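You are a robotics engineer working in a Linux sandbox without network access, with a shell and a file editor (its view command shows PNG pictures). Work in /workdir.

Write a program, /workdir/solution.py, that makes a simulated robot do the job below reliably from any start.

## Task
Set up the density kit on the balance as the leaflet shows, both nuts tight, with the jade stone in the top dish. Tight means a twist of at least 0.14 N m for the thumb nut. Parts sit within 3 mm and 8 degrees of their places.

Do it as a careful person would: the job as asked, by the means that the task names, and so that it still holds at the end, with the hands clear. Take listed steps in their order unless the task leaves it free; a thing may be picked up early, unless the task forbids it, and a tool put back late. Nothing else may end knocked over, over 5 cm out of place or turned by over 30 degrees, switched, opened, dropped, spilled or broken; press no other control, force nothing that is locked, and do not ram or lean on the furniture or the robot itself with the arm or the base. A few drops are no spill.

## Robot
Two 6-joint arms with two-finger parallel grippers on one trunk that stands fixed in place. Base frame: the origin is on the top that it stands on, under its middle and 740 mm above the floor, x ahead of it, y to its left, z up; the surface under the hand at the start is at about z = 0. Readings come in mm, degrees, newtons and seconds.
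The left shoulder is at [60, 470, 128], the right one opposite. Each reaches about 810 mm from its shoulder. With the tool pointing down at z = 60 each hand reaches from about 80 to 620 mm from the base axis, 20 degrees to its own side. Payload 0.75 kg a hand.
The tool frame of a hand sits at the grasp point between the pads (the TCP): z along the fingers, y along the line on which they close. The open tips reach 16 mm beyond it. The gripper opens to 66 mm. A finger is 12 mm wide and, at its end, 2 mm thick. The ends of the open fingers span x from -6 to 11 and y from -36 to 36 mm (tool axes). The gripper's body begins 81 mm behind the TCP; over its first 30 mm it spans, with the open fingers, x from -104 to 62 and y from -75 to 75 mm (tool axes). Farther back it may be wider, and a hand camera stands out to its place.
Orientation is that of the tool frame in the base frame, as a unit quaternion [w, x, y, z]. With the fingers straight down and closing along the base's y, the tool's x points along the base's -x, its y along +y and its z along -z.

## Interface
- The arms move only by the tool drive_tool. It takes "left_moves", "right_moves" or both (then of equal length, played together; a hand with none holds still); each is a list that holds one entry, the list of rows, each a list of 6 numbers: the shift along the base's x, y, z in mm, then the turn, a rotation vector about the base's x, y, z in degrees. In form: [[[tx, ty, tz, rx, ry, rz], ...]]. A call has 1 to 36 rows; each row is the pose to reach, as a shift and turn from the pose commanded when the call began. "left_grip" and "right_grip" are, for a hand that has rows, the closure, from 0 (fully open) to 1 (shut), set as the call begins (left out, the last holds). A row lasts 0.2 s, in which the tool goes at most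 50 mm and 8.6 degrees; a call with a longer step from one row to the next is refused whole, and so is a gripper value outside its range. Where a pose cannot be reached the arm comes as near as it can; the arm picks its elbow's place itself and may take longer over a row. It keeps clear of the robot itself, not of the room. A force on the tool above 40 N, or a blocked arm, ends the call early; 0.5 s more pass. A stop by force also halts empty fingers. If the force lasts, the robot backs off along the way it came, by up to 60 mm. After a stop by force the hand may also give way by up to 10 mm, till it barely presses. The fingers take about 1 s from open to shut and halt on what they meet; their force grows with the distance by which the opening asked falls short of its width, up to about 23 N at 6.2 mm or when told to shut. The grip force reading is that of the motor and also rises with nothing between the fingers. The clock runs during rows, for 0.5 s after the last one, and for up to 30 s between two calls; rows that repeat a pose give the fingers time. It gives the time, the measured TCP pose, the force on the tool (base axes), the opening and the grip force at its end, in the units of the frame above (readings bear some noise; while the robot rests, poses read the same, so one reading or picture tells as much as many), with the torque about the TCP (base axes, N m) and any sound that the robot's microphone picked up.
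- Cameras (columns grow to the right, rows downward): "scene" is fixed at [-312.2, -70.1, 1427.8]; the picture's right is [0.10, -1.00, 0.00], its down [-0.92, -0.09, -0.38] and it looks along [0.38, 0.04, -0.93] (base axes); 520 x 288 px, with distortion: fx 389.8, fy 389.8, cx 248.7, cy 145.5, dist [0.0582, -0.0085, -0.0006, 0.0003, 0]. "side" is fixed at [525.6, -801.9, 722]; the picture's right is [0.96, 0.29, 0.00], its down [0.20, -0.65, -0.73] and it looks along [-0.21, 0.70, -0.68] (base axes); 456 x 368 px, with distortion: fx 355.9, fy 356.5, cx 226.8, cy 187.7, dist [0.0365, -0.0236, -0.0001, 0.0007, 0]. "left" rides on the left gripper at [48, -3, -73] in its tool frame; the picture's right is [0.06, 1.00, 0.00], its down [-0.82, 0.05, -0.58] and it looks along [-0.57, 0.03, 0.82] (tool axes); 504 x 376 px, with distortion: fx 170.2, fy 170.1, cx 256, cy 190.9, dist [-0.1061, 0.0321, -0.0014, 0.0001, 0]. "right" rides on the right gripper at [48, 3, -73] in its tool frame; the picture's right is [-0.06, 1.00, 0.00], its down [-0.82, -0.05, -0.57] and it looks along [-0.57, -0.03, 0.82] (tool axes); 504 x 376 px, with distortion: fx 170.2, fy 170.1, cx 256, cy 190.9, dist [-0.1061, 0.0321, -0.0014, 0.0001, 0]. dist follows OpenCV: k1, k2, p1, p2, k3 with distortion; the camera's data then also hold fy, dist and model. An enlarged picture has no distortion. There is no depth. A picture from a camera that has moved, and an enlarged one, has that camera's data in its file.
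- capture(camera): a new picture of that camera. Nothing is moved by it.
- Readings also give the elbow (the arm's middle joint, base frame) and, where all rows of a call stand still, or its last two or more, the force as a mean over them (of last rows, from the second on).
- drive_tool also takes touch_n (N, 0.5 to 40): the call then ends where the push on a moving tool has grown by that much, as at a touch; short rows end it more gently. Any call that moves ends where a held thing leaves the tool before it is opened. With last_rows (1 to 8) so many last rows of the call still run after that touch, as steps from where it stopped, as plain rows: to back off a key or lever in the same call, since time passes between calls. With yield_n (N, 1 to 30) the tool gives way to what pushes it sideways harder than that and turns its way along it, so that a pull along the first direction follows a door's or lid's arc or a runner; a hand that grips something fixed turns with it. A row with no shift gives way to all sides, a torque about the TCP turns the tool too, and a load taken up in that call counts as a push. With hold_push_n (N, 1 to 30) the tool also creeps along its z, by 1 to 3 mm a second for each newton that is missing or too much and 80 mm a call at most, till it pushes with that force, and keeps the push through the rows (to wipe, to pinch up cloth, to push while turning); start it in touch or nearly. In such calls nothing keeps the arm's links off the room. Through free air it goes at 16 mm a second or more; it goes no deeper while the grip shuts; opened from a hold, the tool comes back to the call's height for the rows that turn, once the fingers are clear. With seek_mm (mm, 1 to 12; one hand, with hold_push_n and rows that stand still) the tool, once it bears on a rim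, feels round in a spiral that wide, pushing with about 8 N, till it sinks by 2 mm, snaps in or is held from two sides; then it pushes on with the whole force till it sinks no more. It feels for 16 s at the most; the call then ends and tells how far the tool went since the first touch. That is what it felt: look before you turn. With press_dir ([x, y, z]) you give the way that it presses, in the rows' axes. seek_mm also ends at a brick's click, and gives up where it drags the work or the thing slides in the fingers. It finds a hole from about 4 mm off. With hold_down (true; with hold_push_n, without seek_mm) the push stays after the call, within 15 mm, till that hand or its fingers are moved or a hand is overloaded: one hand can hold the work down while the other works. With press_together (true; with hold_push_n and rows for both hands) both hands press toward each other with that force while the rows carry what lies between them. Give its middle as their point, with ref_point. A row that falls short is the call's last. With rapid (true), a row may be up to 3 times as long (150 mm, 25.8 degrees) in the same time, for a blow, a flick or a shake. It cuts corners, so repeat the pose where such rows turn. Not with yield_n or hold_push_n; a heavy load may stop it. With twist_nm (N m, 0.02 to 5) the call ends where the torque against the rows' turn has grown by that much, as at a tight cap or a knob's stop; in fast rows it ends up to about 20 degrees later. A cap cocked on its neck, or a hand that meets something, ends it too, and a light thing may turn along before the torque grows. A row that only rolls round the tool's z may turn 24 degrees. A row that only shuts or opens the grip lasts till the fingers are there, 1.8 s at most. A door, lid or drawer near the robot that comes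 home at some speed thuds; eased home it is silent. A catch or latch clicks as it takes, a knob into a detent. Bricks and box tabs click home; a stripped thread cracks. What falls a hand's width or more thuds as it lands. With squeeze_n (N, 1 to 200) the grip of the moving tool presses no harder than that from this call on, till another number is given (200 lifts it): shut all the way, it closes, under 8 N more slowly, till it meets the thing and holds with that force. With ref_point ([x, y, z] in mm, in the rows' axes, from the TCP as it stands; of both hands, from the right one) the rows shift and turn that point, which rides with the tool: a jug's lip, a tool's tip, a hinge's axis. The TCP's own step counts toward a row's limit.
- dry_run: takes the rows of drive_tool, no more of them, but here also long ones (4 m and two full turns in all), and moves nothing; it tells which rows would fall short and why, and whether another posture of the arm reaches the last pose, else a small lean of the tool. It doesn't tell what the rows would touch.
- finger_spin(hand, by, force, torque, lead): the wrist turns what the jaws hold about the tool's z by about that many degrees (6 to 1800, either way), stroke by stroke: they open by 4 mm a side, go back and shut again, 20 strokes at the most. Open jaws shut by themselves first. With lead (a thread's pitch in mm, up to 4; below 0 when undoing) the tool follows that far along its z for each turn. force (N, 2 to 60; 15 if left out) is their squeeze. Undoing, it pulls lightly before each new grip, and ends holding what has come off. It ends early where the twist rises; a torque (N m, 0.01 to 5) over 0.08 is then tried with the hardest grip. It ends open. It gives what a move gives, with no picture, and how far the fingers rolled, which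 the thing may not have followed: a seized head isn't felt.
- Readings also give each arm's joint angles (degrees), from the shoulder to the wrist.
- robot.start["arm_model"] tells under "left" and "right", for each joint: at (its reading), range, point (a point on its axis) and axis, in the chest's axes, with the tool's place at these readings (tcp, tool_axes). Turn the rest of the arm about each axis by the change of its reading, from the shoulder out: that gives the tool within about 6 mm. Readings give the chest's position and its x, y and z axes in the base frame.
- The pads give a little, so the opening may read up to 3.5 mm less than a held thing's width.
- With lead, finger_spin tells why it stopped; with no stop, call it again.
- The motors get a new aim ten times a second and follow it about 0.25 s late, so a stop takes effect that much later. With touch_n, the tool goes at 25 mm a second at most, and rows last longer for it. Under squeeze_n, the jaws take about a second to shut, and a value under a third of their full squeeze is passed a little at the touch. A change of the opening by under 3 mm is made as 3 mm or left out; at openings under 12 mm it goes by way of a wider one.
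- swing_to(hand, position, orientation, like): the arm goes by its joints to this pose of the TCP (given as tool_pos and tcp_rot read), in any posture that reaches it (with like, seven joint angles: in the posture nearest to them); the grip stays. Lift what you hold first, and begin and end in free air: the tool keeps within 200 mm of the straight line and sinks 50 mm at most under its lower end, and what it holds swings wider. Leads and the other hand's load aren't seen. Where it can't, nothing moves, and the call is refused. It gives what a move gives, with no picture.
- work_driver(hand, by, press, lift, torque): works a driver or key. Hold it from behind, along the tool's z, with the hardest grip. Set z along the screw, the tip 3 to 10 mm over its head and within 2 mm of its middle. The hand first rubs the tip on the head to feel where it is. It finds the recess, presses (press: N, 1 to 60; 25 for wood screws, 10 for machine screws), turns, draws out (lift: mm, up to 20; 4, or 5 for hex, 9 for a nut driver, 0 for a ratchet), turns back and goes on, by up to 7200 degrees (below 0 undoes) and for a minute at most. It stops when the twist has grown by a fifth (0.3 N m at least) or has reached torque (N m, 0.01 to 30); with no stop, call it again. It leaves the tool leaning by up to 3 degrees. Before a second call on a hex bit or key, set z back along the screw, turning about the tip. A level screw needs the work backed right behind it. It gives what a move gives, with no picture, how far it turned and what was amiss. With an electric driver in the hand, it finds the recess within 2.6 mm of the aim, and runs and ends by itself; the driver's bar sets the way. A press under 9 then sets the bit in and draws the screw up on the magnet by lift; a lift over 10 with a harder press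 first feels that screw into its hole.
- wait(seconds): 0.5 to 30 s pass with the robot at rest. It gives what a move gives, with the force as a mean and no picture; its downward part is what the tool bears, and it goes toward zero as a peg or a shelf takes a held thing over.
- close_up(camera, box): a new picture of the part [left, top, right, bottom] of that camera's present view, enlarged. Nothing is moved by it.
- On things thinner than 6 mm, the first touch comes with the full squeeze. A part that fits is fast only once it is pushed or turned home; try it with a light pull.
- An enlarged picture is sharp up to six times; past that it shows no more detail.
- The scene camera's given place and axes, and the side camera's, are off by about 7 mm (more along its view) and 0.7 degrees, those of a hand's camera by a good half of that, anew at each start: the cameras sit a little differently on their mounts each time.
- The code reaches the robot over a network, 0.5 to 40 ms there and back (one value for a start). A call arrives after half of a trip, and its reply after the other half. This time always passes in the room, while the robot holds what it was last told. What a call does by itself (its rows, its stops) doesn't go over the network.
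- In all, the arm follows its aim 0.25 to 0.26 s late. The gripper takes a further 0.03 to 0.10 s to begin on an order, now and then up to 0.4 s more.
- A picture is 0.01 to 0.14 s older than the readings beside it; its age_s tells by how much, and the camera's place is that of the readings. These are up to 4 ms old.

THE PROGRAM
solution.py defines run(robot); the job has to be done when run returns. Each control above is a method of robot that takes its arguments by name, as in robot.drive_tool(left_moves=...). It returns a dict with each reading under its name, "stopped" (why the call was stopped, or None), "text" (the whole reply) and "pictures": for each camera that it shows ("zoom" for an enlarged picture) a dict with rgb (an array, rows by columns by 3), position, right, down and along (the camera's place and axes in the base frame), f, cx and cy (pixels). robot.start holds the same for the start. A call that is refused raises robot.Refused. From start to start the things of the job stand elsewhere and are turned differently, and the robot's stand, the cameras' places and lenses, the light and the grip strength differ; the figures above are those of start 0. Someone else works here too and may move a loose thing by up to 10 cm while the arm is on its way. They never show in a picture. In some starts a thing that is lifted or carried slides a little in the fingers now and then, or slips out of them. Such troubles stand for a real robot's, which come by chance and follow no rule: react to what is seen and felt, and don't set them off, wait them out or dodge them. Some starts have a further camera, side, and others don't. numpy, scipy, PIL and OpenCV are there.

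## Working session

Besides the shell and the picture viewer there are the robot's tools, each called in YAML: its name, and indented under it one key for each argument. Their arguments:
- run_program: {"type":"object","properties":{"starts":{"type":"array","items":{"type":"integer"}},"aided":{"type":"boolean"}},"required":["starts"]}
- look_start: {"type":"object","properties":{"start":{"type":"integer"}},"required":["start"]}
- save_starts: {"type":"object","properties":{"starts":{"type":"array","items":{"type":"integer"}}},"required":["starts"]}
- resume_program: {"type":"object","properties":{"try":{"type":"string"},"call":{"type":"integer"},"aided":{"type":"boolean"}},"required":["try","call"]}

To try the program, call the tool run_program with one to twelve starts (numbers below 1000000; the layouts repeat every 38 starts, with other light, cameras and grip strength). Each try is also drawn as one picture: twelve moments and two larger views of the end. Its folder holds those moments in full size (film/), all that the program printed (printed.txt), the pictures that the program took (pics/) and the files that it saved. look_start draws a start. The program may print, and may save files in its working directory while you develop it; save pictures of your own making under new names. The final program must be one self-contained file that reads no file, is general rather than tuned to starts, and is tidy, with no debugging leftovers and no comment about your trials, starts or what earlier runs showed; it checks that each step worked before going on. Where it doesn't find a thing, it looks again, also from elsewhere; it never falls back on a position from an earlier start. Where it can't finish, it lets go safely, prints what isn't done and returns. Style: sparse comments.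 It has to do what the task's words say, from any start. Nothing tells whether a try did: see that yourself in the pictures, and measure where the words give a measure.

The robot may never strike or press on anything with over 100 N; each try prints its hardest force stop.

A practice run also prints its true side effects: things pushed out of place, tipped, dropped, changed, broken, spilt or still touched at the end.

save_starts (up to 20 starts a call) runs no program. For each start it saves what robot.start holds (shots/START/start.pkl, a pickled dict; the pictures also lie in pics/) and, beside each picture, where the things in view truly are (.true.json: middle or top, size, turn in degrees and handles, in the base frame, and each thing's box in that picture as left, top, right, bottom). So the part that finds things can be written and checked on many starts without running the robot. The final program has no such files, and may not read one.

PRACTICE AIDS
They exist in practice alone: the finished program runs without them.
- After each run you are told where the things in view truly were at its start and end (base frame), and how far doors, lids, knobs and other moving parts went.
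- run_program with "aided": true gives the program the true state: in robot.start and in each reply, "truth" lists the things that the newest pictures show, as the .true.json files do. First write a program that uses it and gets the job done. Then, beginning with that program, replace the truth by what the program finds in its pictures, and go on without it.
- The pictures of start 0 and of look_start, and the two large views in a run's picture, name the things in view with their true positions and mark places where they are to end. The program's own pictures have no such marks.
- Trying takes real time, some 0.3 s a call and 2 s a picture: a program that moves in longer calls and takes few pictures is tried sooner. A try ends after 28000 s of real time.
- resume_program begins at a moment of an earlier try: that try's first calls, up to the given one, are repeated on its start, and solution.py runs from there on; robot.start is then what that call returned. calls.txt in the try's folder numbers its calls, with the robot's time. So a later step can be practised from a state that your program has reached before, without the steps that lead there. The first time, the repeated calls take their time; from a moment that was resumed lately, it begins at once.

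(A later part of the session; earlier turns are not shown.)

```bash
cd /workdir; cat src/f_plan.py
```

```text
# ---------------------------------------------------------------- choosing postures, grips and ways
FOREARM = Shape()
FOREARM.rod(38, -30, 320)
NEVER = 1e3


def opening(width):
    return min(66.0, width + 18)


def strain(arm, q):
    """How awkward the posture is."""
    if q is None or q[2] < 28 or not 14 < q[4] < 121 or abs(q[3]) > 115 or abs(q[5]) > 165 or q[2] > 168:
        return NEVER
    swing = max(300 * np.sin(np.radians(q[1] + a)) * np.sin(np.radians(q[0])) + extra for a, extra in ((0, -10), (11.2, 0)))
    if arm.side == 'left' and swing > 65 or abs(q[0]) > 125:
        return NEVER
    return (max(0, 62 - q[2]) / 22) ** 2 + (max(0, 35 - q[4], q[4] - 105) / 14) ** 2 + (q[3] / 80) ** 2 + (q[5] / 170) ** 4


class Planner:
    def __init__(self, arms, things):
        self.arms, self.things = arms, things

    def other(self, arm):
        return self.arms[arm is self.arms[0]]

    def obstacles(self, arm, skip=(), partner=False):
        out = [(s, np.eye(4)) for s in ROOM]
        out += [(t.shape, t.pose) for t in self.things if t.found and t not in skip and t is not arm.held]
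        if partner:
            other = self.other(arm)
            out += other.gripper() + [(FOREARM, chain(other.base, other.q)[2])]
        return out

    @staticmethod
    def room(parts, obstacles, limit):
        for a, A in parts:
            for b, B in obstacles:
                limit = gap(a, A, b, B, limit)
                if limit <= 0:
                    return limit
        return limit

    def crowding(self, arm, T, width, rise, obstacles):
        """How tight it is for the gripper at the pose T and on the way straight up from it."""
        body, fingers = 20.0, 6.0
        for height in np.linspace(0, rise, int(rise / 30) + 2):
            parts = arm.gripper(raised(T, height), width)
            body = self.room(parts[:1], obstacles, body)
            fingers = self.room([(s, raised(S, 5 * (height == 0))) for s, S in parts[1:]], obstacles, fingers)
            if body < 5 or fingers < 2:
                return NEVER
        if self.room([(FOREARM, chain(arm.base, arm.joints(T))[2])], obstacles, 20) < 20:
            return NEVER
        return ((20 - body) / 9) ** 2 + ((6 - fingers) / 2.5) ** 2

    @staticmethod
    def effort(arm, T, rise):
        low = strain(arm, ik(arm.base, T))
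        return NEVER if low == NEVER else 0.6 * low + 0.4 * strain(arm, ik(arm.base, raised(T, rise)))

    def best_pose(self, arm, poses, G, width, rise, obstacles, limit=50.0):
        """Of the poses of a thing, the cost and index of the best one for the grip G."""
        best = limit, None
        for cost, k in sorted((self.effort(arm, X @ G, rise), k) for k, X in enumerate(poses)):
            if cost >= best[0]:
                break
            cost += self.crowding(arm, poses[k] @ G, width, rise, obstacles)
            if cost < best[0] and not arm.meets_itself(poses[k] @ G):
                best = cost, k
        return best

    def holds(self, thing, poses, grips, rise, spare):
        """For each arm and grip that will do at one of the poses: the cost and the index of that pose."""
        out = {}
        for arm in self.arms:
            obstacles = self.obstacles(arm, [thing])
            for i, (G, width, _) in enumerate(grips):
                cost, k = self.best_pose(arm, poses, G, min(66, width + spare), rise, obstacles, 15.0)
                if k is not None:
                    out[arm, i] = cost, k
        return out

    def strokes(self, thing, poses, grips, rise, spare):
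        """As holds, for poses in a ring round a thread: the start of the longest clockwise stroke."""
        out = {}
        for arm in self.arms:
            obstacles = self.obstacles(arm, [thing])
            for i, (G, width, _) in enumerate(grips):
                joints = [ik(arm.base, X @ G) for X in poses]
                good = [self.effort(arm, X @ G, 14) < 3 and self.crowding(arm, X @ G, width + spare, 14, obstacles) < 4
                        for X in poses]
                for k, X in enumerate(poses):
                    n = 0
                    while n < 22 and good[k - n] and good[k - n - 1] and norm(joints[k - n] - joints[k - n - 1]) < 45:
                        n += 1
                    cost = 24 / max(n, 1) + self.effort(arm, X @ G, rise) / 2 if n > 1 else NEVER
                    if cost < out.get((arm, i), (20,))[0]:
                        out[arm, i] = cost, k
        return out

    def arc(self, arm, thing, X, G, width):
        """How far the tool, at G on the thing's pose X, can turn clockwise about the thing's axis."""
        obstacles, q = self.obstacles(arm, [thing]), ik(arm.base, X @ G)
        for a in range(5, 330, 5):
            T = X @ rz(-a) @ G
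            q = ik(arm.base, T, q)
            if strain(arm, q) > 3.5 or self.crowding(arm, T, width, 0, obstacles) > 5:
                break
        return a - 5

    def spots(self, thing, arms, count=10):
        """Free places on the table, those first that the arms reach with ease."""
        P = thing.shape.skin()[0] @ thing.pose[:3, :3].T
        pad = Shape()
        pad.rod(np.hypot(P[:, 0], P[:, 1]).max() + 25, 1, 60)
        obstacles = self.obstacles(arms[0], [thing])[1:]
        grid = [(x, y) for x in range(90, 541, 30) for y in range(-420, 421, 30)]
        out = []
        for x, y in sorted(grid, key=lambda p: sum((norm(p - arm.base[:2]) - 380) ** 2 for arm in arms)):
            if all(np.hypot(x - a, y - b) > 50 for a, b in out) and self.room([(pad, shift(x, y))], obstacles, 5) > 4:
                out.append((x, y))
                if len(out) == count:
                    break
        return out

    def stopover(self, thing, rest, grips, first, second):
        """Where to put the thing down so that a hold of first brings it and one of second takes it on.

        Both map (arm, grip index) to a cost; rest is the thing's pose on the table, but for its place."""
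        best = NEVER, None, None
        yaws = [rz(a) @ rest for a in range(0, 360, 30)]
        for a, b in ((a, b) for a in self.arms for b in self.arms):
            ends = [sorted((c, i) for (arm, i), c in end.items() if arm is mine)[:4] for end, mine in ((first, a), (second, b))]
            if not all(ends) or ends[0][0][0] + ends[1][0][0] >= best[0]:
                continue
            obstacles = self.obstacles(a, [thing])
            for x, y in self.spots(thing, (a, b)):
                for Y in yaws if thing.kind.period else yaws[:1]:
                    poses = [shift(x, y) @ Y @ S for S in thing.turns()]
                    total, legs = 0, []
                    for end, arm, later in ((ends[0], a, ends[1][0][0]), (ends[1], b, 0)):
                        leg = best[0] - total - later, None, None
                        for cost, i in end:
                            if cost < leg[0]:
                                G, width, _ = grips[i]
                                more, k = self.best_pose(arm, poses, G, opening(width), 45, obstacles, min(leg[0] - cost, 15))
                                leg = leg if k is None else (cost + more, i, k)
                        if leg[1] is None:
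                            break
                        total += leg[0]
                        legs.append(leg)
                    else:
                        best = total + 0.1, (a, legs[0][1]), poses[legs[0][2]]
        return best

    def meeting(self, giver, G1, G2, thing):
        """The cost and pose of the thing in the air at which the giver, holding it by G1, offers it for the grip G2."""
        taker = self.other(giver)
        for back in (0, 25):
            if self.room(giver.gripper(G1, 28), taker.gripper(G2 @ shift(z=-back), 28), 10) < 10:
                return NEVER, None
        down, across = unit(G1[:3, 2] + G2[:3, 2]), unit(G2[:3, 2] - G1[:3, 2]) * giver.sign
        level = inv(pose((G1[:3, 3] + G2[:3, 3]) / 2, np.c_[np.cross(across, -down), across, -down]))
        poses = [shift(x, y, z) @ rz(yaw) @ ry(pitch) @ rx(roll) @ level for x in (220, 320, 400) for y in (-80, 80)
                 for z in (150, 260) for yaw in (-25, 0, 25) for pitch in (-25, 0) for roll in (-15, 15)]
        obstacles = self.obstacles(giver, [thing])
        costs = [strain(giver, ik(giver.base, X @ G1)) + strain(taker, ik(taker.base, X @ G2)) for X in poses]
        for k in np.argsort(costs)[:40]:
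            X = poses[k]
            parts = giver.gripper(X @ G1) + taker.gripper(X @ G2) + [(thing.shape, X)]
            if costs[k] < 20 and self.room(parts, obstacles, 40) >= 40:
                return costs[k], X
        return NEVER, None

    def view(self, arm, point, distance, taken=(), floor=0):
        """A pose from which the hand's camera sees the point, unlike the poses taken."""
        obstacles, options = self.obstacles(arm), []
        for azimuth in range(0, 360, 20):
            for tilt in (-10, 5, 20, 35, 50):
                R = rz(azimuth) @ ry(180 - tilt)
                T = pose(point) @ R @ ry(-12) @ shift(z=-distance) @ ry(12) @ shift(-48, 0, 73)
                alike = sum(max(0, 1 - norm(diff(T, S)[3:]) / 90) for S in taken)
                options.append((strain(arm, ik(arm.base, T)) + 6 * alike + (tilt / 70) ** 2, T))
        for cost, T in sorted(options, key=lambda o: o[0]):
            if cost < NEVER and T[2, 3] > floor and self.room(arm.gripper(T, 66), obstacles, 35) >= 35:
                return T
        return None

    def way(self, arm, T):
        """Joint angles along a clear way to the pose T, and the pace at which to go."""
        start, goal = arm.q, ik(arm.base, T)
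        if goal is None:
            raise Trouble('the %s arm does not reach that far' % arm.side)
        obstacles = self.obstacles(arm, partner=True)
        ends = [(fk(arm.base, q)[:3, 3], self.free(arm, q, obstacles, 30)) for q in (start, goal)]

        def clear(q):
            if q is None or strain(arm, q) == NEVER and min(norm(q - start), norm(q - goal)) > 25:
                return False
            p = fk(arm.base, q)[:3, 3]
            need = min([30 - slack] + [room - 3 + 0.15 * max(norm(p - at) - 9 * slack, 0) for at, room in ends])
            return self.free(arm, q, obstacles, max(need, 0.1)) >= need

        def passable(*corners):
            path = self.sample(arm, corners)
            return all(clear(q) for q in path[1::3] + path[2::3] + path[::3])

        z = [p[2] for p, _ in ends]
        overs = [self.above(arm, start, top - z[0]) + self.above(arm, goal, top - z[1])
                 for top in max(z) + np.array([0, 40, 90, 150])]
        for slack in (0, 7, 13):
            for vias in [[]] + overs:
                if passable(start, *vias, goal):
                    return self.sample(arm, [start, *vias, goal]), 1 - slack / 25
        for slack in (7, 13):
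            corners = self.explore(start, goal, passable, 70 * slack)
            if corners:
                return self.sample(arm, corners), 0.7 - slack / 50
        raise Trouble('the %s arm finds no clear way' % arm.side)

    @staticmethod
    def explore(start, goal, passable, rounds):
        """Grow trees of postures from both ends until they meet, then cut the corners that can be cut."""
        chance, trees = np.random.default_rng(rounds), ([[start]], [[goal]])
        low, high = np.minimum(start, goal) - (25, 35, 20, 40, 30, 40), np.maximum(start, goal) + (25, 15, 30, 40, 30, 40)
        for k in range(rounds):
            target = chance.uniform(low, high) if k % 4 < 2 else trees[k % 2][-1][-1] + chance.normal(0, 10, 6)
            for tree, steps in ((trees[k % 2], 1), (trees[1 - k % 2], 20)):
                branch = min(tree, key=lambda b: norm(b[-1] - target))
                for _ in range(steps):
                    q = branch[-1] + (target - branch[-1]) * min(1, 14 / max(norm(target - branch[-1]), 1e-6))
                    if norm(target - branch[-1]) < 1e-3 or not passable(branch[-1], q):
                        break
                    branch = branch + [q]
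                    tree.append(branch)
                if steps == 1:
                    first, target = branch, branch[-1]
            if norm(branch[-1] - target) < 1e-3:
                corners = (first + branch[-2::-1])[::1 - 2 * (k % 2)]
                for _ in range(40):
                    i, j = sorted(chance.integers(0, len(corners), 2))
                    if j > i + 1 and passable(corners[i], corners[j]):
                        del corners[i + 1:j]
                return corners
        return None

    @staticmethod
    def levelled(arm, q):
        """The posture near q in which the held thing leans by 6 degrees at most."""
        X = fk(arm.base, q) @ arm.held.local
        righting = unit(np.cross(X[:3, 2], UP)) * max(angle(X[:3, 2], UP) - 6, 0)
        level = ik(arm.base, moved(X, np.r_[0, 0, 0, righting]) @ inv(arm.held.local), q)
        return level if level is not None and norm(level - q) < 70 else None

    def free(self, arm, q, obstacles, limit):
        F = chain(arm.base, q)
        parts = arm.gripper(F[6]) + [(FOREARM, F[2])]
        if arm.held:
            parts.append((arm.held.shape, F[6] @ arm.held.local))
        return self.room(parts, obstacles, limit)

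    def sample(self, arm, corners):
        path = []
        for a, b in zip(corners, corners[1:]):
            n = int(max(norm(diff(fk(arm.base, a), fk(arm.base, b))[:3]) / 18, np.abs(b - a).max() / 4)) + 1
            path += list(np.linspace(a, b, n + 1)[1:])
        return [self.levelled(arm, q) for q in path] if arm.held and arm.held.name == 'beaker' else path

    @staticmethod
    def above(arm, q, height):
        """A list of one posture that much higher, or of none."""
        T = fk(arm.base, q)
        inward = unit(np.r_[arm.base[:2] - T[:2, 3], 0])
        for pull in (0, 20, 45, 75, 110, 150, -40, -90):
            up = ik(arm.base, pose(pull * inward) @ raised(T, height))
            if strain(arm, up) < NEVER:
                return [up]
        return []
```

```bash
cd /workdir; cat src/e_arm.py src/d_belief.py
```

```text
# ---------------------------------------------------------------- driving the soft arms
class Trouble(Exception):
    pass


def gravity(base, q):
    """The torques (N m) that the arm's own weight puts on its joints."""
    F = chain(base, q)
    torque = np.zeros(6)
    for k, centre, mass in ((1, (30, 0, 210), 0.8), (2, (0, 0, 105), 0.32), (3, (0, 0, -50), 0.41),
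                            (4, (0, 0, 45), 0.12), (5, (-12, 0, 100), 0.75)):
        for j in range(1, k + 1):
            (x, y, _), axis = apply(F[k], centre) - F[j][:3, 3], F[j][:3, (2, 1, 1, 2, 1, 2)[j]]
            torque[j] += 0.00981 * mass * (x * axis[1] - y * axis[0])
    return torque


class Lag:
    """How far each joint's aim has to lead it, learnt from every free move.

    Each joint has a constant, a sag, friction, friction under load and a passing drift. The last six numbers tell how
    far the pose that the robot holds as commanded lies off the one reckoned here."""
    DRIFT = np.array([0.09, 0.1, 0.13, 0.1, 0.12, 0.1])
    OFFSET = np.arange(30, 36)

    def __init__(self, base, q):
        self.base = base
        self.x = np.r_[0.05, 0, 0.17, 0, 0, 0, -0.186, 0.64, 0.072, 0, -0.05, -0.06, 0.125, 0.08, 0,
                       0, -0.4, 0.1, 0, 0, -0.05, -0.55, 0.18, 0, 0, 0, 0, 0.11, 0, 0, np.zeros(6)]
        sags = 0, 0.025, 0.025, 0.15, 0.2, 0
        self.P = spread(*np.ravel([(0.05, s, 0.08, s / 2, d) for s, d in zip(sags, self.DRIFT)]), *np.zeros(6))
        self.restart(q, 2)

    def terms(self, q, way):
        H, K = np.zeros((6, 36)), np.linalg.pinv(jacobian(self.base, q), 1e-3)
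        for j, load in enumerate(gravity(self.base, q)):
            H[j, 5 * j:5 * j + 5] = 1, load, way[j], way[j] * abs(load), 1
        H[:, 30:] = -np.c_[K[:, :3], K[:, 3:] @ fk(self.base, q)[:3, :3]]
        return H

    def lead(self, q, way):
        return self.terms(q, way) @ self.x

    def fade(self, index, keep, sigma):
        self.x[index] *= keep
        self.P[index] *= keep
        self.P[:, index] *= keep
        self.P[index, index] += np.square(sigma)

    def learn(self, q, way, seen):
        miss = jacobian(self.base, q) @ (seen - self.lead(q, way))
        if norm(miss[:3]) > 7 or norm(miss[3:]) > 2.5:
            self.fade(self.OFFSET, 1, np.repeat([norm(miss[:3]), norm(miss[3:])], 3) / 2)
        self.fade(np.arange(4, 30, 5), 0.7, 0.71 * self.DRIFT)
        self.fade(np.arange(0, 30, 5), 0.99, 0.012)
        for h, lag in zip(self.terms(q, way)[way != 0], seen[way != 0]):
            doubt = h @ self.P @ h + 0.11 ** 2
            doubt = max(doubt, (lag - h @ self.x) ** 2 / 9)
            gain = self.P @ h / doubt
            self.x += gain * (lag - h @ self.x)
            self.P -= np.outer(gain, h @ self.P)

    def restart(self, q, doubt=1):
        """At the start and after a stop, the robot takes the measured pose and half of the sag as commanded."""
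        self.fade(self.OFFSET, 0, doubt * np.array([1.5, 1.5, 2, 0.3, 0.3, 0.3]))
        sag = jacobian(self.base, q) @ self.lead(q, np.zeros(6))
        self.x[self.OFFSET] = np.r_[sag[:3], sag[3:] @ fk(self.base, q)[:3, :3]] / 2


class Arm:
    def __init__(self, robot, belief, side):
        self.robot, self.side, self.sign = robot, side, 1 if side == 'left' else -1
        self.base = np.array([60, 470 * self.sign, 128.0])
        self.reply, self.width = robot.start, robot.start[side + '_grip_width']
        self.aim = self.read_pose(robot.start)
        self.hand = Hand(belief, self.base, ik(self.base, self.aim))
        self.lag, self.known = Lag(self.base, self.hand.q), False
        self.held, self.held_width, self.unseen = None, 52.0, 0
        self.wide = Picture(robot.start['pictures'][side])
        self.camera = Node(belief, self.hand, inv(self.aim) @ self.wide.given, spread(3, 3, 6, 0.4, 0.4, 0.4))

    def read_pose(self, reply):
        return from_quat(reply[self.side + '_tool_pos'], reply[self.side + '_tcp_rot'])

    @property
    def q(self):
        """The joints' true angles, as far as they are known."""
        return self.hand.q + self.hand.error

    def take(self, reply):
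        if self.side + '_tool_pos' not in reply:
            return
        self.reply, self.width = reply, reply[self.side + '_grip_width']
        coarse = np.array(reply[self.side + '_joint angles'])[[0, 1, 3, 4, 5, 6]]
        coarse[[0, 3, 5]] *= -self.sign
        q = ik(self.base, self.read_pose(reply), coarse)
        self.hand.read(coarse if q is None else q)

    @property
    def gripping(self):
        return self.width > 0.6 * self.held_width

    @property
    def twist(self):
        """The torque (N m) with which the held thing resists a clockwise turn about the vertical."""
        z = self.hand.pose[:3, 2]
        return float(z @ self.reply[self.side + '_torque'] / z[2])

    def joints(self, T):
        return ik(self.base, T, self.q)

    def aim_for(self, q, way):
        read = q - self.hand.error
        read = read + self.lag.lead(read, way)
        read[2] = max(read[2], 17)
        return fk(self.base, np.clip(read, Q_LOW, Q_HIGH))

    def send(self, aims, **options):
        """Play the commanded poses, in as few calls as the tool allows; gives the reason for a stop."""
        aims = list(aims)
        for _ in range(40):
            rows, last = [], np.zeros(6)
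            while aims and len(rows) < 36 and norm(last[3:]) < 140:
                row = diff(aims[0], self.aim)
                share = max(norm(row[:3] - last[:3]) / 48, norm(row[3:] - last[3:]) / 8.3)
                if share > 1:
                    row = last + (row - last) / np.ceil(share)
                else:
                    aims.pop(0)
                rows.append(row)
                last = row
            reply = self.robot.drive_tool(**{self.side + '_moves': [np.round(rows, 4).tolist()]}, **options)
            self.aim = moved(self.aim, last)
            self.take(reply)
            if reply['stopped']:
                self.aim = self.read_pose(reply)
                self.lag.restart(self.hand.q)
                return reply['stopped']
            if 'out of reach' in reply['text']:
                self.lag.fade(Lag.OFFSET, 1, (5, 5, 5, 1, 1, 1))
            if not aims:
                break
        return None

    def meets_itself(self, T):
        """Whether the robot would hold the tool back from the pose T near the arm's own foot."""
        out = (T[:3, 3] - self.base) * (1, 1, 0)
        if norm(out) > 235 or T[2, 3] > 125:
            return False
        high, low = (ik(self.base, pose(-5 * unit(out)) @ raised(T, height)) for height in (120, -2))
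        if high is None or low is None:
            return True
        path = [*np.linspace(self.q, high, 7)[1:], (high + low) / 2, low]
        rows = [diff(self.aim_for(q, np.zeros(6)), self.aim).tolist() for q in path]
        short = re.search(r'fall short: rows? ([\d, ]+)', self.robot.dry_run(**{self.side + '_moves': [rows]})['text'])
        return bool(short) and str(len(rows)) in re.findall(r'\d+', short[1])

    def follow(self, path, pace=1.0, free=True, rest=2, **options):
        """Run through the true joint angles of the path, leading each joint by its lag."""
        path = np.array([self.q] + list(path))
        poses = [fk(self.base, q) for q in path]
        steps = [diff(b, a) for a, b in zip(poses, poses[1:])]
        length = np.r_[0, np.cumsum([max(norm(d[:3]) / 36, norm(d[3:]) / 7.2, np.abs(dq).max() / 7.2, 1e-6) / pace
                                     for d, dq in zip(steps, np.diff(path, axis=0))])]
        n = max(1, int(np.ceil(length[-1] + min(length[-1], 2.5) - 0.3)))
        speed = np.minimum(np.minimum(np.arange(n) + 1.0, 0.7 * (n - np.arange(n))), 3)
        at = np.r_[0, np.cumsum(speed)] / speed.sum() * length[-1]
        points = np.array([np.interp(at, length, column) for column in path.T]).T
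        idle = np.ptp(path, axis=0) < 0.04
        aims, way = [], np.zeros(6)
        for before, q in zip(points, points[1:]):
            way = np.where(idle, 0, np.where(np.abs(q - before) > 0.002, np.sign(q - before), way))
            if not aims:
                aims.append(self.aim_for(before, 0.6 * way))
            aims.append(self.aim_for(q, way))
        return self.arrive(aims + aims[-1:] * rest, way * (np.abs(path[-1] - path[0]) > 0.3) * free, **options)

    def arrive(self, aims, way, **options):
        stopped = self.send(aims, **options)
        q = self.hand.q
        if way.any() and not stopped:
            self.lag.learn(q, way, ik(self.base, self.aim, q) - q)
        return stopped

    def hop(self, T, rise, free=True):
        """Up and down again onto the pose T, so that each joint comes in from the same side every time."""
        high, low = self.line(raised(T, rise))[-1], self.line(T)[-1]
        way = np.where(low - high < -0.05, -1.0, 1.0)
        back = high - way * np.maximum(np.array([0.3, 0, 0, 0.5, 0.3, 0.5]) - np.abs(low - high), 0)
        down = [self.aim_for(high + share * (low - high), way) for share in (0, 0, 0.35, 0.65, 0.87, 1, 1)]
        return self.arrive([self.aim_for(back, -way)] * 3 + down, way * free)

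    def line(self, T, start=None):
        """Joint angles along the straight way of the tool to the pose T."""
        start = self.hand.pose if start is None else start
        d = diff(T, start)
        n = int(max(norm(d[:3]) / 12, norm(d[3:]) / 5)) + 1
        path = [self.joints(moved(start, d * (i + 1) / n)) for i in range(n)]
        if any(q is None for q in path):
            raise Trouble('the %s arm does not reach that far' % self.side)
        return path

    def relax(self):
        """Take the push off whatever the tool bears on."""
        self.send([self.aim_for(self.q, np.zeros(6))] * 2)

    def grip(self, width, **options):
        self.send([self.aim], **{self.side + '_grip': float(np.clip(1 - width / 66, 0, 1))}, **options)

    def gripper(self, T=None, width=None):
        T, half = self.hand.pose if T is None else T, (self.width if width is None else width) / 2
        return [(BODY, T)] + [(FINGERS[k], T @ shift(y=k * half)) for k in (-1, 1)]


# ---------------------------------------------------------------- what is known: one Kalman filter over a tree of poses
class Belief:
    def __init__(self):
        self.P, self.nodes = np.zeros((0, 0)), []

    def claim(self, cov):
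        n = len(self.P)
        self.P = np.pad(self.P, (0, 6))
        self.P[n:, n:] = cov
        return slice(n, n + 6)

    def between(self, node, base):
        """How the state's errors twist the node, in its own frame, against the base."""
        return adjoint(inv(node.pose)) @ (node.rates() - (base.rates() if base else 0))

    def doubt(self, node, base=None):
        J = self.between(node, base)
        return J @ self.P @ J.T

    def learn(self, J, H, pull):
        """Take in a measurement of J times the error, with the information H and the information vector pull."""
        PJ = self.P @ J.T
        K = PJ @ np.linalg.inv(np.eye(len(H)) + H @ J @ PJ)
        self.P -= K @ H @ PJ.T
        self.P = (self.P + self.P.T) / 2
        step = K @ pull
        for node in self.nodes:
            node.nudge(step)

    def pin(self, node, base, wanted, sigma):
        """Take in that the node stands at the pose wanted on the base."""
        H = np.linalg.inv(spread(*sigma))
        self.learn(self.between(node, base), H, H @ untwist(inv(node.on(base)) @ wanted))

    def rewrite(self, slot, J):
        A = np.eye(len(self.P))
        A[slot] = J
        self.P = A @ self.P @ A.T

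    def blur(self, slot, cov, keep=1.0):
        self.P[slot] *= keep
        self.P[:, slot] *= keep
        self.P[slot, slot] += cov


def about(T, pivot, cov):
    """The covariance of twists in the frame pivot, as twists in the frame T."""
    A = adjoint(inv(T) @ pivot)
    return A @ cov @ A.T


class Node:
    def __init__(self, belief, parent, local, cov):
        self.belief, self.parent, self.local, self.slot = belief, parent, local, belief.claim(cov)
        belief.nodes.append(self)

    @property
    def pose(self):
        return self.parent.pose @ self.local if self.parent else self.local

    def on(self, base):
        return inv(base.pose) @ self.pose if base else self.pose

    def rates(self):
        J = self.parent.rates() if self.parent else np.zeros((6, len(self.belief.P)))
        J[:, self.slot] += adjoint(self.pose)
        return J

    def nudge(self, step):
        self.local = self.local @ twist(step[self.slot])

    def hang_on(self, parent):
        self.belief.rewrite(self.slot, self.belief.between(self, parent))
        self.parent, self.local = parent, self.on(parent)

    def put(self, parent, local, cov):
        self.parent, self.local = parent, local
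        self.belief.blur(self.slot, cov, 0.0)

    def loosen(self, cov):
        self.belief.blur(self.slot, cov)


class Thing(Node):
    def __init__(self, belief, name):
        super().__init__(belief, None, np.eye(4), np.eye(6))
        self.name, self.kind = name, KINDS[name]
        self.shape, self.located, self.turned, self.tight = self.kind.shape, False, 0.0, False

    @property
    def found(self):
        return self.located and (not isinstance(self.parent, Thing) or self.parent.found)

    @property
    def root(self):
        return self.parent.root if isinstance(self.parent, Thing) else self

    def turns(self):
        """The turns that leave it looking the same."""
        return [rz(a) for a in range(0, 360, self.kind.period or 15)]

    def relabel(self, S):
        J = np.zeros((6, len(self.belief.P)))
        J[:, self.slot] = adjoint(inv(S))
        self.belief.rewrite(self.slot, J)
        self.local = self.local @ S

    def rides_on(self, node):
        return self.parent is node or isinstance(self.parent, Thing) and self.parent.rides_on(node)


class Hand:
    """The tool's true pose: the joints as read, with fixed offsets and some play that changes with the posture."""
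    PLAY = spread(0.06, 0.12, 0.15, 0.15, 0.2, 0.12)

    def __init__(self, belief, base, q):
        self.belief, self.base, self.q = belief, base, q
        J = jacobian(base, q)[:3]
        self.slot = belief.claim(np.linalg.inv(np.eye(6) / 1.9 ** 2 + J.T @ J / 12 ** 2))
        self.play_slot = belief.claim(self.PLAY)
        self.offset, self.play = np.zeros(6), np.zeros(6)
        self.nudge(np.zeros(len(belief.P)))
        belief.nodes.append(self)

    @property
    def error(self):
        return self.offset + self.play

    def rates(self):
        J = np.zeros((6, len(self.belief.P)))
        J[:, self.slot] = J[:, self.play_slot] = adjoint(pose(self.pose[:3, 3])) @ jacobian(self.base, self.q + self.error)
        return J

    def nudge(self, step):
        self.offset, self.play = self.offset + step[self.slot], self.play + step[self.play_slot]
        self.pose = fk(self.base, self.q + self.error)

    def read(self, q):
        keep = np.exp(-(norm(q - self.q) + 0.15) / 45)
        self.belief.blur(self.play_slot, (1 - keep * keep) * self.PLAY, keep)
        self.q, self.play = q, keep * self.play
        self.pose = fk(self.base, q + self.error)
```

```bash
cd /workdir; cat src/c_models.py; grep -n "^def \|^[A-Z_]* =" src/a_kin.py
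```

```text
# ---------------------------------------------------------------- the kit (origins at the feet)
def turned(*profile, clear=False, **more):
    s = Shape(clear)
    s.lathe(profile, **more)
    return s


def rectangle(x, y, z, a, b=None):
    return [(x + i * a, y + j * (b or a), z) for i, j in ((-1, -1), (1, -1), (1, 1), (-1, 1))]


def balance_shape():
    """The origin lies under the pin and the display faces -y."""
    s = Shape()
    knee, low = np.array([-74, 41.5]), np.array([-112, 19.6])
    s.hull([(x, y, z) for x in (-100, 100) for y, z in ((72, 3.8), (72, 41.5), knee, low, (-112, 3.8))])
    for y in (-58, 58):
        s.loop(rectangle(0, y, 41.5, 20.5, 4.6))
    s.lathe([(9, 41.5), (9, 52), (8, 53), (0, 53)])
    s.hull([p for a, z in ((6, 53), (6, 62.8), (4.8, 64)) for p in rectangle(0, 0, z, a)])
    d = unit(low - knee)
    s.loop([(x, *(knee + t * d)) for x, t in ((-90, 3.7), (90, 3.7), (90, 38.5), (-90, 38.5))], (0, d[1], -d[0]))
    return s


def frame_shape():
    s = Shape()
    for k in (-1, 1):
        s.box((k * 10.9, k * 92), (-8.8, 8.8), (0, 12), keep=lambda a, b: max(abs(a[0]), abs(b[0])) > 20)
        s.lathe([(5, 12), (5, 128.6), (4.6, 129), (2.4, 129), (2.4, 150.3), (1.7, 151), (0, 151)], shift(k * 50))
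        s.lathe([(3.5, 12), (3.5, 22), (2.5, 23), (0, 23)], shift(k * 79.7))
        for z, n in ((0, (0, -1)), (12, (0, 1))):
            s.circle(rz(90 - 90 * k), 14, z, (1, 0), n, arc=(39, 141))
    s.rod(14, 0, 12)
    s.loop(rectangle(0, 0, 12, 6.2))
    return s


def bridge_shape():
    s = Shape()
    s.box((-20, 20), (-54.3, 54.3), (34.2, 39), keep=lambda a, b: a[1] != b[1])
    for k in (-1, 1):
        s.box((-20, 20), (k * 54.3, k * 62), (0, 39), keep=lambda a, b: max(abs(a[1]), abs(b[1])) > 60 or min(a[2], b[2]) < 1)
        s.lathe([(8.8, 39), (8.8, 55), (0, 55)], shift(0, k * 43.1))
        s.loop(rectangle(0, k * 43.1, 55, 4.2))
    s.lathe([(31, 34.2), (31, 45), (28, 45), (27, 44), (27, 39)], skip=(4,))
    return s


def post_shape():
    s = Shape()
    s.box((-4, 4), (-4, 4), (0, 78), keep=lambda a, b: not (a[1] == b[1] == 4 and a[2] == b[2] == 78))
    s.box((-4, 4), (4, 21.1), (70, 78), keep=lambda a, b: a[1] != b[1])
    s.lathe([(5.6, 70), (5.6, 78), (3.3, 78), (3.3, 70)], shift(0, 25), skip=(3,))
    return s


def bar_shape():
    s = Shape()
    s.box((-64, 64), (-16, 16), (0, 10))
    for x, r in ((-50, 2.9), (0, 11.6), (50, 2.9)):
        s.circle(shift(x), r, 10)
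    return s


def hanger_shape():
    s = turned((15, 102), (15, 111.5), (14.5, 112), (4, 112), (4, 118), (3, 119), (0, 119))
    s.lathe([(11, 95.2), (11, 102)], skip=(1,))
    s.lathe([(9.08, -0.2), (9.08, 6.3), (7.5, 6.3), (7.5, 2)], skip=(3,))
    s.lathe([(1.5, 2), (1.5, 94), (0, 94)], skip=(0, 1))
    return s


def thermometer_shape():
    s = turned((0, 0), (0.85, 0.17), (1.57, 0.65), (2.05, 1.37), (2.22, 2.22), (2.22, 68), (4.93, 68), (4.93, 83),
               (3.95, 84), (0, 84), skip=(5,), smooth=(1, 2, 3, 4))
    s.circle(np.eye(4), 2.22, 10.4, (1, 0), w=0.7)
    return s


def holder_shape():
    s = Shape()
    s.box((-85, 85), (-30, 30), (0, 19.6))
    s.box((-30, 85), (18.5, 30), (19.6, 120.5))
    s.box((-30, 85), (-26, 30), (120.5, 128))
    s.loop(rectangle(-64.2, -10, 19.6, 4.4))
    for x, r in ((52, 11.6), (-5, 3.3)):
        s.circle(shift(x, -6), r, 128, w=0.5)
    return s


def leaflet_shape():
    """The origin lies under the middle of the lower edge and the sheet leans back along +y."""
    s = Shape()
    s.hull([(x, y, z) for x in (-210, 210) for y, z in ((0, 0), (170, 265), (193, 0))], w=0)
    sheet = shift(z=1) @ rx(57.2)
    for x, y, a, b in ((0, 157, 210, 157), (160.2, 44.5, 36.2, 33)):
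        s.loop(apply(sheet, rectangle(x, y, 0, a, b)), sheet[:3, 2])
    rules = [((x, 7, 0), (x, 266, 0)) for x in np.linspace(-120.3, 120.3, 4)]
    for ends in rules + [((-200, y, 0), (200, y, 0)) for y in (93, 180)]:
        s.line(*apply(sheet, ends), sheet[:3, 2], w=0.5)
    return s


def gripper_shapes():
    body = Shape()
    for xs, y, zs in (((-27, 27), 75, (-115, -81)), ((-35, 32), 32, (-215, -115)), ((-106, -30), 24, (-135, -80)),
                      ((27, 66), 17, (-102, -62))):
        body.box(xs, (-y, y), zs, w=0)
    cuts = ((-1.5, 9.5, 2, 16.1), (-7, 12.5, 10, 0), (-22, 24, 40, -48), (-22, 24, 42, -81))
    fingers = {k: Shape() for k in (-1, 1)}
    for k, finger in fingers.items():
        finger.hull([(x, k * y, z) for x0, x1, thick, z in cuts for x in (x0, x1) for y in (0, thick)], w=0)
    return body, fingers


def fingertips_shape(width):
    """The fingers' edges that the hand's camera sees, in the tool's frame."""
    s = Shape(clear=True)
    a, b = np.array([9.015, 0.132, 16.127]), np.array([-0.974, -0.142, 15.322])
    da, db = np.array([0.181, 0.496, -1]), np.array([-0.367, 0.103, -1])
    for k in (-1, 1):
        for ends in ((a + 0.06 * (b - a), b + 0.06 * (a - b)), (a + da / 2, a + 30 * da), (b + db / 2, b + 45 * db)):
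            s.line(*((np.array(ends) + (0, width / 2, 0)) * (1, k, 1)), (1, 0, -1), (-1, 0, 1))
    s.rod(1, -1, 0)
    return s


def room_shapes():
    """The table, the left wall, the wall ahead, the camera mast and the arms' feet."""
    table, mast, feet = Shape(), Shape(), Shape()
    table.box((-300, 900), (-800, 800), (-50, 0), w=0)
    walls = Shape()
    walls.box((-300, 900), (600, 700), (0, 900), w=0)
    walls.box((730, 900), (-800, 600), (0, 900), w=0)
    mast.rod(50, 0, 60)
    mast.rod(32, 60, 800)
    for y in (-470, 470):
        feet.rod(108, 0, 25, shift(60, y))
        feet.rod(72, 25, 170, shift(60, y))
    return table, walls, mast, feet


def grasp(point, floor, azimuth, tilt):
    """The tool's pose with the point between its pads and its tips at the height floor or above.

    The tool points toward the azimuth as it tilts, with its camera on the low side."""
    t = np.radians(abs(tilt))
    depth = np.clip((point[2] - floor - 5.5 * np.sin(t)) / np.cos(t), 2.6, 12)
    height = max(point[2], floor + 5.5 * np.sin(t) + depth * np.cos(t))
    return shift(point[0], point[1], height) @ rz(azimuth) @ ry(180 - tilt) @ shift(-4, 0, depth - 16)


TILTS = (-35, -20, -10, 0, 10, 20, 30, 40, 50)


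def round_grips(width, height, floor, best=15, tilts=TILTS):
    return [(grasp((0, 0, height), floor, 0, t), width, ((t - best) / 35) ** 2) for t in tilts]


def frame_grips():
    return [(grasp((50, 0, 116), 0, a + skew, t), 10, ((t - 10) / 35) ** 2 + abs(skew) / 20)
            for a in (-90, 90) for skew in (-25, 0, 25) for t in TILTS[:-1]]


def bridge_grips():
    return [(grasp((0, -43, 37), 26, a, t), 40, ((t - 15) / 35) ** 2 + (a < 0)) for a in (90, -90) for t in TILTS]


def bar_grips():
    return [(grasp((x, 0, 5), 1.5, 0, t), 32, ((t - 15) / 35) ** 2 + abs(x + 20) / 40)
            for x in (-20, 0) for t in TILTS]


def post_grips():
    """By the head, to stand the post up."""
    return [(grasp((0, 0, 68), 0, a, t), 8, ((t - 20) / 35) ** 2 + 2 * (a < 0)) for a in (90, -90) for t in TILTS]


def lying_post_grips():
    """Across the shaft, to take it from the table. Those that cost 3 or more only serve to get it out of a corner."""
    places = [(shift(z=z) @ rz(side) @ ry(90), cost) for side in (0, 90, 180, 270)
              for z, cost in ((24, 0), (44, 1), (11, 3), (61, 3))]
    places += [(shift(0, 17, 74) @ rz(side) @ ry(90) @ rz(90), 3) for side in (0, 180)]
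    return [(T @ rz(flip) @ ry(-t) @ shift(-4, 0, -13.4 - abs(t) / 30), 8, cost + abs(t) / 25)
            for T, cost in places for flip in (0, 180) for t in (-25, 0, 15, 30)]


def kind(shape, period, grips=(), rests=(np.eye(4),)):
    """A period of 0 marks a round thing, else it is the turn after which the thing looks the same."""
    return SimpleNamespace(shape=shape, period=period, grips=list(grips), rests=list(rests))


POST_RESTS = [shift(0, 39, 4) @ rx(90)] + [shift(12 * k, 39, 4) @ rx(88.8) @ rz(90 * k) for k in (-1, 1)]


KINDS = {
    'balance': kind(balance_shape(), 360),
    'holder': kind(holder_shape(), 360),
    'leaflet': kind(leaflet_shape(), 360),
    'collar': kind(turned((20, 0), (20, 9), (9.6, 9), (9.6, 0)), 0,
                   round_grips(40, 4.5, 1.5)),
    'frame': kind(frame_shape(), 180, frame_grips()),
    'weight': kind(turned((12, 0), (12, 12), (5, 12), (4, 11), (4, 0), skip=(4,)), 0,
                   round_grips(24, 6.5, 2)),
    'bridge': kind(bridge_shape(), 180, bridge_grips()),
    'beaker': kind(turned((26, 0), (26, 70), (24, 70), clear=True), 0, round_grips(52, 55, 0, 15, TILTS + (-5, 5, 15))),
    'post': kind(post_shape(), 360, post_grips(), POST_RESTS),
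    'thermometer': kind(thermometer_shape(), 0, round_grips(10, 77, 70.5, 25)),
    'bar': kind(bar_shape(), 180, bar_grips()),
    'nut': kind(turned((7, 0), (7, 4), (11, 4), (11, 12.4), (10.4, 13), (2.85, 13), (2.85, 0), skip=(6,)), 0,
                round_grips(22, 8.5, 2.5, 0, (-10, 0, 6, 12, 18, 24, 30, 37))),
    'hanger': kind(hanger_shape(), 0, round_grips(30, 107.5, 103.5, 25, TILTS + (58,))),
    'dish': kind(turned((9.8, 0), (9.8, 7), (15.8, 8), (17, 9.2), (17, 16.4), (16.4, 17), (15.5, 17), (14, 15.5),
                        (14, 12), skip=(8,)), 0, round_grips(34, 13, 6, 25, TILTS + (58,))),
    'jade': kind(turned((10.5, 0), (10.5, 6), (9.2, 10), (6, 12.9), (0, 14), smooth=(1, 2, 3)), 0,
                 round_grips(21, 6, 3, 10)),
}
BODY, FINGERS = gripper_shapes()
ROOM = room_shapes()
10:UP = np.array([0.0, 0.0, 1.0])
13:def unit(v):
18:def norm(v):
22:def wrap(a, period=360.0):
26:def pose(p=(0, 0, 0), R=None):
34:def shift(x=0.0, y=0.0, z=0.0):
38:def raised(T, height):
42:def turn(v):
46:def _axis_turn(a, i, j):
54:def rx(a):
58:def ry(a):
62:def rz(a):
66:def inv(T):
70:def apply(T, P):
74:def rotvec(T):
78:def diff(A, B):
83:def moved(T, d):
87:def yaw_of(T):
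91:def angle(a, b):
95:def from_quat(p, q):
99:def to_quat(T):
106:Q_LOW = np.array([-175, -104, 2, -175, -105, -175.0])
107:Q_HIGH = np.array([175, 70, 178, 175, 126, 175.0])
110:def chain(base, q):
120:def fk(base, q):
124:def jacobian(base, q):
132:def ik(base, T, near=None):
```

```bash
cd /workdir; cat t_det.py | head -80; cat dev_tail.py
```

```text
from svy import *
import time
def true_list(S):
    out=[]
    for t in S['truth']:
        n=NAMES[t['name']]; c=np.array(t['centre'],float)
        if not any(m==n and norm(c-d)<15 for m,d,_ in out): out.append((n,c,t))
    return out
class Mock:
    Refused=KeyError
    def __init__(s,start): s.start=start
for i in map(int,sys.argv[1:]):
    S=survey(i); TR=true_list(S); t0=time.time(); job=Job(Mock(S['start'])); G=S['groups'][0]
    for a,(_,q,w) in zip(job.arms,G['wide']['hands']): a.hand.read(q)
    job.eyes.mosaic=lambda o,a:Picture(stitch(G['tiles']))
    W={}; ad=job.eyes.adopt; ALL=[]; sp=job.eyes.spot
    def adopt(t,f,o): W[t]=f.worth; ad(t,f,o)
    def spot(*a): r=list(sp(*a)); ALL.extend(r); return r
    job.eyes.adopt=adopt; job.eyes.spot=spot
    job.eyes.search(job.eyes,TABLE)
    txt=''; cen=lambda s,T:apply(T,(s.skin()[1]+s.skin()[2])/2)
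    for t in job.things:
        if t.name in STORED: continue
        if not t.found: txt+=' MISS-'+t.name; continue
        d=min([norm((cen(t.shape,t.pose)-c)[:2]) for n,c,_ in TR if n==t.name],default=-1)
        txt+=' %s %.2f%s'%(t.name[:3],W[t],'/BAD%.0f'%d if d>45 else '')
    false=[(round(f.worth,2),f.name) for f in ALL if f.name!='leaflet' and min(norm((cen(KINDS[f.name].shape,f.T)-c)[:2]) for n,c,_ in TR)>60]
    lf=job.the('leaflet'); tl=[t for n,c,t in TR if n=='leaflet']
    print(i,'%.0fs'%(time.time()-t0),txt,'| false',max(false,default=''),'leaf',(diff(lf.pose,truth_pose(tl[0]))[[0,1,5]].round(0) if tl else lf.pose[:2,3].round(0)),flush=True)
    pickle.dump([(t.name,t.pose) for t in job.things if t.found],open(f'tmp/found{i}.pkl','wb'))


# ================================================================ DEV ONLY
import pickle, time, traceback, os, sys
np.set_printoptions(precision=2, suppress=True, linewidth=200)
class Recorder:
    def __init__(s, robot, n0=0):
        s.robot, s.start, s.n, s.log, s.clock = robot, robot.start, n0, [], 0
        s.Refused = getattr(robot, 'Refused', Exception)
    def __getattr__(s, name):
        def call(**k):
            r = getattr(s.robot, name)(**k); s.n += 1; s.clock = r.get('clock', s.clock)
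            s.log.append((s.n, name, k, {a: b for a, b in r.items() if a not in ('pictures',)}))
            if r.get('stopped'): say('STOPPED', r['stopped'])
            if 'sound' in r.get('text', '') or 'heard' in r.get('text', ''): say('SOUND', [l for l in r['text'].split('\n') if 'sound' in l or 'heard' in l])
            return r
        return call
REC = None; OUT = None; T0 = time.time()
def say(*a):
    if OUT: print('%4d %5.0f' % (REC.n, time.time() - T0), *a, file=OUT, flush=True)
JOBKEYS = ('ready', 'inspected')
def save_state(job, path, extra=None):
    nodes = job.belief.nodes; ix = lambda n: None if n is None else nodes.index(n)
    st = dict(P=job.belief.P, n=REC.n, extra=extra, placed={k: ix(t) for k, t in job.placed.items()}, nodes=[], arms=[], job={k: getattr(job, k) for k in JOBKEYS}, last=job.arms.index(job.last))
    for n in nodes:
        st['nodes'].append({k: (ix(v) if k == 'parent' else v) for k, v in vars(n).items() if k in ('parent', 'local', 'located', 'turned', 'tight', 'q', 'offset', 'play') })
    for a in job.arms: st['arms'].append(dict(x=a.lag.x, P=a.lag.P, held=ix(a.held), plain={k: getattr(a, k) for k in ('aim', 'width', 'known', 'held_width', 'unseen', 'reply') if k != 'reply'}))
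    pickle.dump(st, open(path, 'wb'))
def load_state(job, path):
    st = pickle.load(open(path, 'rb')); nodes = job.belief.nodes; job.belief.P = st['P']
    for n, d in zip(nodes, st['nodes']):
        for k, v in d.items(): setattr(n, k, (None if v is None else nodes[v]) if k == 'parent' else v)
    for a, d in zip(job.arms, st['arms']):
        a.lag.x, a.lag.P, a.held = d['x'], d['P'], None if d['held'] is None else nodes[d['held']]; vars(a).update(d['plain'])
        a.hand.nudge(np.zeros(len(st['P'])))
    job.placed = {k: nodes[i] for k, i in st['placed'].items()}; vars(job).update(st['job']); job.last = job.arms[st['last']]
    return st
def truth_pose(t):
    c = np.array(t['centre'], float); n = t['name']
    if n == 'density balance': return shift(c[0], c[1]) @ rz(t['yaw']) @ shift(y=20)
    if n == 'leaflet': return shift(c[0], c[1]) @ rz(t['yaw']) @ shift(y=-96)
    if n == 'thermometer post': return None
    return shift(c[0], c[1], t['foot_top_z'][0]) @ rz(t['yaw'])
NAMES = {'density balance': 'balance', 'dust collar': 'collar', 'weighing frame': 'frame', 'counterweight': 'weight', 'beaker bridge': 'bridge', 'small beaker': 'beaker', 'thermometer post': 'post', 'thermometer': 'thermometer', 'cross bar': 'bar', 'basket hanger': 'hanger', 'weighing dish': 'dish', 'jade stone': 'jade', 'thumb nut': 'nut', 'parts holder': 'holder', 'leaflet': 'leaflet'}
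def post_poses(t):
    c = np.array(t['centre'], float); up = t['foot_top_z'][1] > 20
    rests = [rx(90)] if up else [rx(90) @ rz(90), rx(90) @ rz(-90)]
    return [pose([c[0], c[1], 17.3 if up else 4.9]) @ rz(t['yaw'] + a) @ R @ shift(0, -13.3, -39) for R in rests for a in (0, 90, 180, 270)]
def set_truth(job, truth, post=0):
    for t in truth:
        name = NAMES[t['name']]; th = next((x for x in job.things if x.name == name and not x.located), None)
        if th is None: continue
        T = post_poses(t)[post] if name == 'post' else truth_pose(t)
        A = adjoint(inv(T) @ pose(T[:3, 3]))
        th.put(None, T, A @ (spread(2, 2, 0, 0, 0, 2 if th.kind.period else .1) + FLAT * (30 if name == 'post' else 1)) @ A.T); th.located = True
SHOW = {'n': None}
def flush_show():
    if SHOW['n'] is not None: cv2.imwrite('v/%04d.jpg' % SHOW['n'], SHOW['im'], [1, 88]); SHOW['n'] = None
def hook(job):
    os.makedirs('v', exist_ok=True); os.makedirs('m', exist_ok=True)
    measure = job.eyes.measure
    def m(node, group, pic, owner, screens, wider=0):
        T_before, doubt = node.pose, job.belief.doubt(node, owner.camera)
        f = measure(node, group, pic, owner, screens, wider); name = getattr(node, 'name', 'fingers'); shape = group[0][0]
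        if sys._getframe(2).f_code.co_name == 'catch_up' or sys._getframe(1).f_code.co_name == 'catch_up':
            SHOW['cu'] = SHOW.get('cu', [])[-1:] + [f]
            a = SHOW['cu'][0]
            if np.ndim(wider) and f and f.count > 25 and f.score > max(GOOD_FIT, a.score + .04 if a and a.odd < 25 else 0): say('    CATCH UP %s %.2f -> %.2f n%d' % (name, a.score if a else 0, f.score, f.count), untwist(inv(T_before) @ f.T))
            return f
        if SHOW['n'] != REC.n:
            flush_show(); SHOW.update(n=REC.n, im=cv2.resize(cv2.cvtColor(pic.rgb, cv2.COLOR_RGB2BGR), None, fx=1.5, fy=1.5), k=0, recs=[])
            cv2.putText(SHOW['im'], '%d %s' % (REC.n, owner.side), (4, 16), 0, .55, (0, 0, 255), 1, cv2.LINE_AA)
        if f and f.count >= 14:
            C = inv(owner.camera.pose); o = outline(pic, shape, C @ f.T, [(s, C @ S) for s, S in screens], 6)
            col = [(0, 0, 255), (0, 255, 0), (255, 255, 0), (255, 0, 255), (0, 255, 255)][SHOW['k'] % 5]; SHOW['k'] += 1
            for u in o.u: cv2.circle(SHOW['im'], tuple(int(round(a)) for a in ((u + .5) * 1.5 - .5) * 8), 6, col, -1, cv2.LINE_AA, 3)
            cv2.putText(SHOW['im'], '%s %.2f n%d odd%.0f' % (name, f.score, f.count, f.odd), (4, 16 + 16 * SHOW['k']), 0, .45, col, 1, cv2.LINE_AA)
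            say('    fit %s%s %.2f n%d odd %.1f' % (name, '', f.score, f.count, f.odd), untwist(inv(T_before) @ f.T))
            SHOW['recs'].append(dict(name=name, T=C @ f.T, T0=C @ T_before, doubt=doubt, score=f.score, count=f.count, odd=f.odd, held=getattr(owner, 'held', None) is node))
            st = dict(recs=SHOW['recs'], side=owner.side, cam=dict(f=pic.f[0], fy=pic.f[1], cx=pic.c[0], cy=pic.c[1], dist=pic.dist), C=owner.camera.pose,
                      things=[(t.name, C @ t.pose) for t in job.things if t.found], hands=[(a.side, C @ a.hand.pose, a.width) for a in job.arms])
            pickle.dump(st, open('m/%04d.pkl' % REC.n, 'wb'))
        return f
    job.eyes.measure = m
    def wrap_(name, before=None, after=None):
        fn = getattr(job, name, None)
        if fn is None: return
        def w(*a, **k):
            if before: say(name, before(*a, **k))
            r = fn(*a, **k)
            if after and after(r, *a, **k): say(name + '>', after(r, *a, **k))
            return r
        setattr(job, name, w)
    def rel(arm, base, seat, s):
        miss, h = job.stance(arm.held, base, seat, s); T = inv(seat) @ arm.held.on(base); sd = np.sqrt(np.diag(job.belief.doubt(arm.held, base)))
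        return 'miss %s h %.1f yaw %.1f tilt %.1f sd %s F %s%s' % (miss[:2], h, miss[5], angle(T[:3, 2], UP), sd[:3].round(1), arm.reply[arm.side + '_force'], ' UNSEEN' * bool(arm.unseen))
    tilt = lambda T: 'tilt %.0f' % angle(T[:3, 2], -UP)
    wrap_('pick', lambda arm, thing, G, width, lift: '%s %s %s q %s' % (arm.side, thing.name, tilt(thing.pose @ G), ik(arm.base, thing.pose @ G).round(0)))
    wrap_('close_on', lambda arm, thing, G, width: untwist(inv(G) @ inv(thing.pose) @ arm.hand.pose), lambda r, arm, thing, G, width: 'width %.1f' % arm.width)
    wrap_('sink', None, lambda r, arm, *a: '%.1f' % r)
    wrap_('insert', lambda arm, base, seat, s, *a: '%s %s q %s' % (arm.side, s.name, ik(arm.base, base.pose @ seat @ inv(arm.held.local)).round(0)))
    wrap_('see_seat', None, lambda r, arm, base, seat, s, *a, **k: '%s%s' % (rel(arm, base, seat, s), '' if r else ' NOKIT'))
    wrap_('lose', lambda t: t.name); wrap_('stow', lambda arm: arm.held.name); wrap_('look_down', lambda arm, p: '%s %s' % (arm.side, np.round(p))); wrap_('find_again', lambda arm, t: t.name); wrap_('regrip', lambda *a: '')
    wrap_('confirm', None, lambda r, arm, t, s, *a: '%s %s' % (t.name, untwist(inv(job.seat_of(s)[1]) @ t.on(job.seat_of(s)[0])).round(1)))
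    adopt, search, attempt, advance = job.eyes.adopt, job.eyes.search, job.attempt, job.advance
    def adopt_(t, f, owner): adopt(t, f, owner); say('  FOUND', t.name, owner.side, '%.2f' % f.worth, t.pose[:3, 3].round(0), 'yaw %.0f' % yaw_of(t.pose))
    def search_(owner, area): search(owner, area); say('searched', owner.side, 'missing', [t.name for t in job.things if not t.found])
    def attempt_(action):
        def act():
            try: action()
            except Exception as e:
                tb = traceback.extract_tb(sys.exc_info()[2]); say('TROUBLE', repr(e)[:170], '<'.join(f.name for f in tb[::-1] if f.name not in ('w', 'act', 'moving', 'advance_')))
                if not isinstance(e, Trouble): say(traceback.format_exc())
                raise
        return attempt(act)
    def advance_():
        todo = job.left_to_do(); tag = '%d_%d' % (todo[0] if todo else 14, REC.n)
        if job.ready: checkpoint(job, tag); say('=== STEP', (todo[0], STEPS[todo[0]].name) if todo else 'inspect', 'clock', REC.clock)
        if job.ready and todo and todo[0] >= STOP_AT: job.inspected = True; return
        advance()
    job.eyes.adopt, job.eyes.search, job.attempt, job.advance = adopt_, search_, attempt_, advance_
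    wrap_('put_down', lambda arm, X: X[:3, 3]); wrap_('hand_over', lambda arm, X, *a: X[:3, 3])
    def after_settle(r, arm, goal, point, *a, **k):
        return '%s %s' % (r, np.r_[apply(arm.hand.pose, point) - apply(goal, point), diff(arm.hand.pose, goal)[3:]])
    wrap_('settle', None, after_settle)
    wrap_('learn_arm', None, lambda r, arm: 'offsets %s sd %s' % (arm.hand.offset, np.sqrt(np.diag(job.belief.P)[arm.hand.slot])))
    wrap_('swivel', None, lambda r, arm, X, H, a, b, **k: '%.0f..%.0f went %.0f twist %.2f w %.1f F %s %s' % (a, b, r[0], arm.twist, arm.width, arm.reply[arm.side + '_force'], (r[1] or '')[:90]))
    wrap_('see_kit', None, lambda r, arm, *a: 'frame %s' % untwist(inv(STEPS[1].seat) @ job.the('frame').on(job.the('balance')) @ rz(180 * (abs(yaw_of(job.the('frame').local)) > 90))) if 1 in job.placed and not arm.held else '')
    job.wrap_, job.rel = wrap_, rel
def begin(robot):
    """Sets up the recorder and the job, from a checkpoint where RESUME names one."""
    global REC, OUT
    OUT = open('log.txt', 'w'); REC = Recorder(robot)
    if RESUME:
        REC.start = pickle.load(open(os.path.dirname(RESUME) + '/start.pkl', 'rb'))
    pickle.dump(REC.start, open('start.pkl', 'wb'))
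    job = Job(REC); st = None
    if RESUME:
        st = load_state(job, RESUME); REC.n = st['n']
    hook(job)
    return job, st
def finish():
    flush_show(); pickle.dump(REC.log, open('calls.pkl', 'wb')); say('END clock', REC.clock, 'cpu %.0f' % time.process_time())
def checkpoint(job, tag, extra=None):
    save_state(job, 'ck_%s.pkl' % tag, extra); say('CHECKPOINT', tag, 'call', REC.n)
STOP_AT = 99
```

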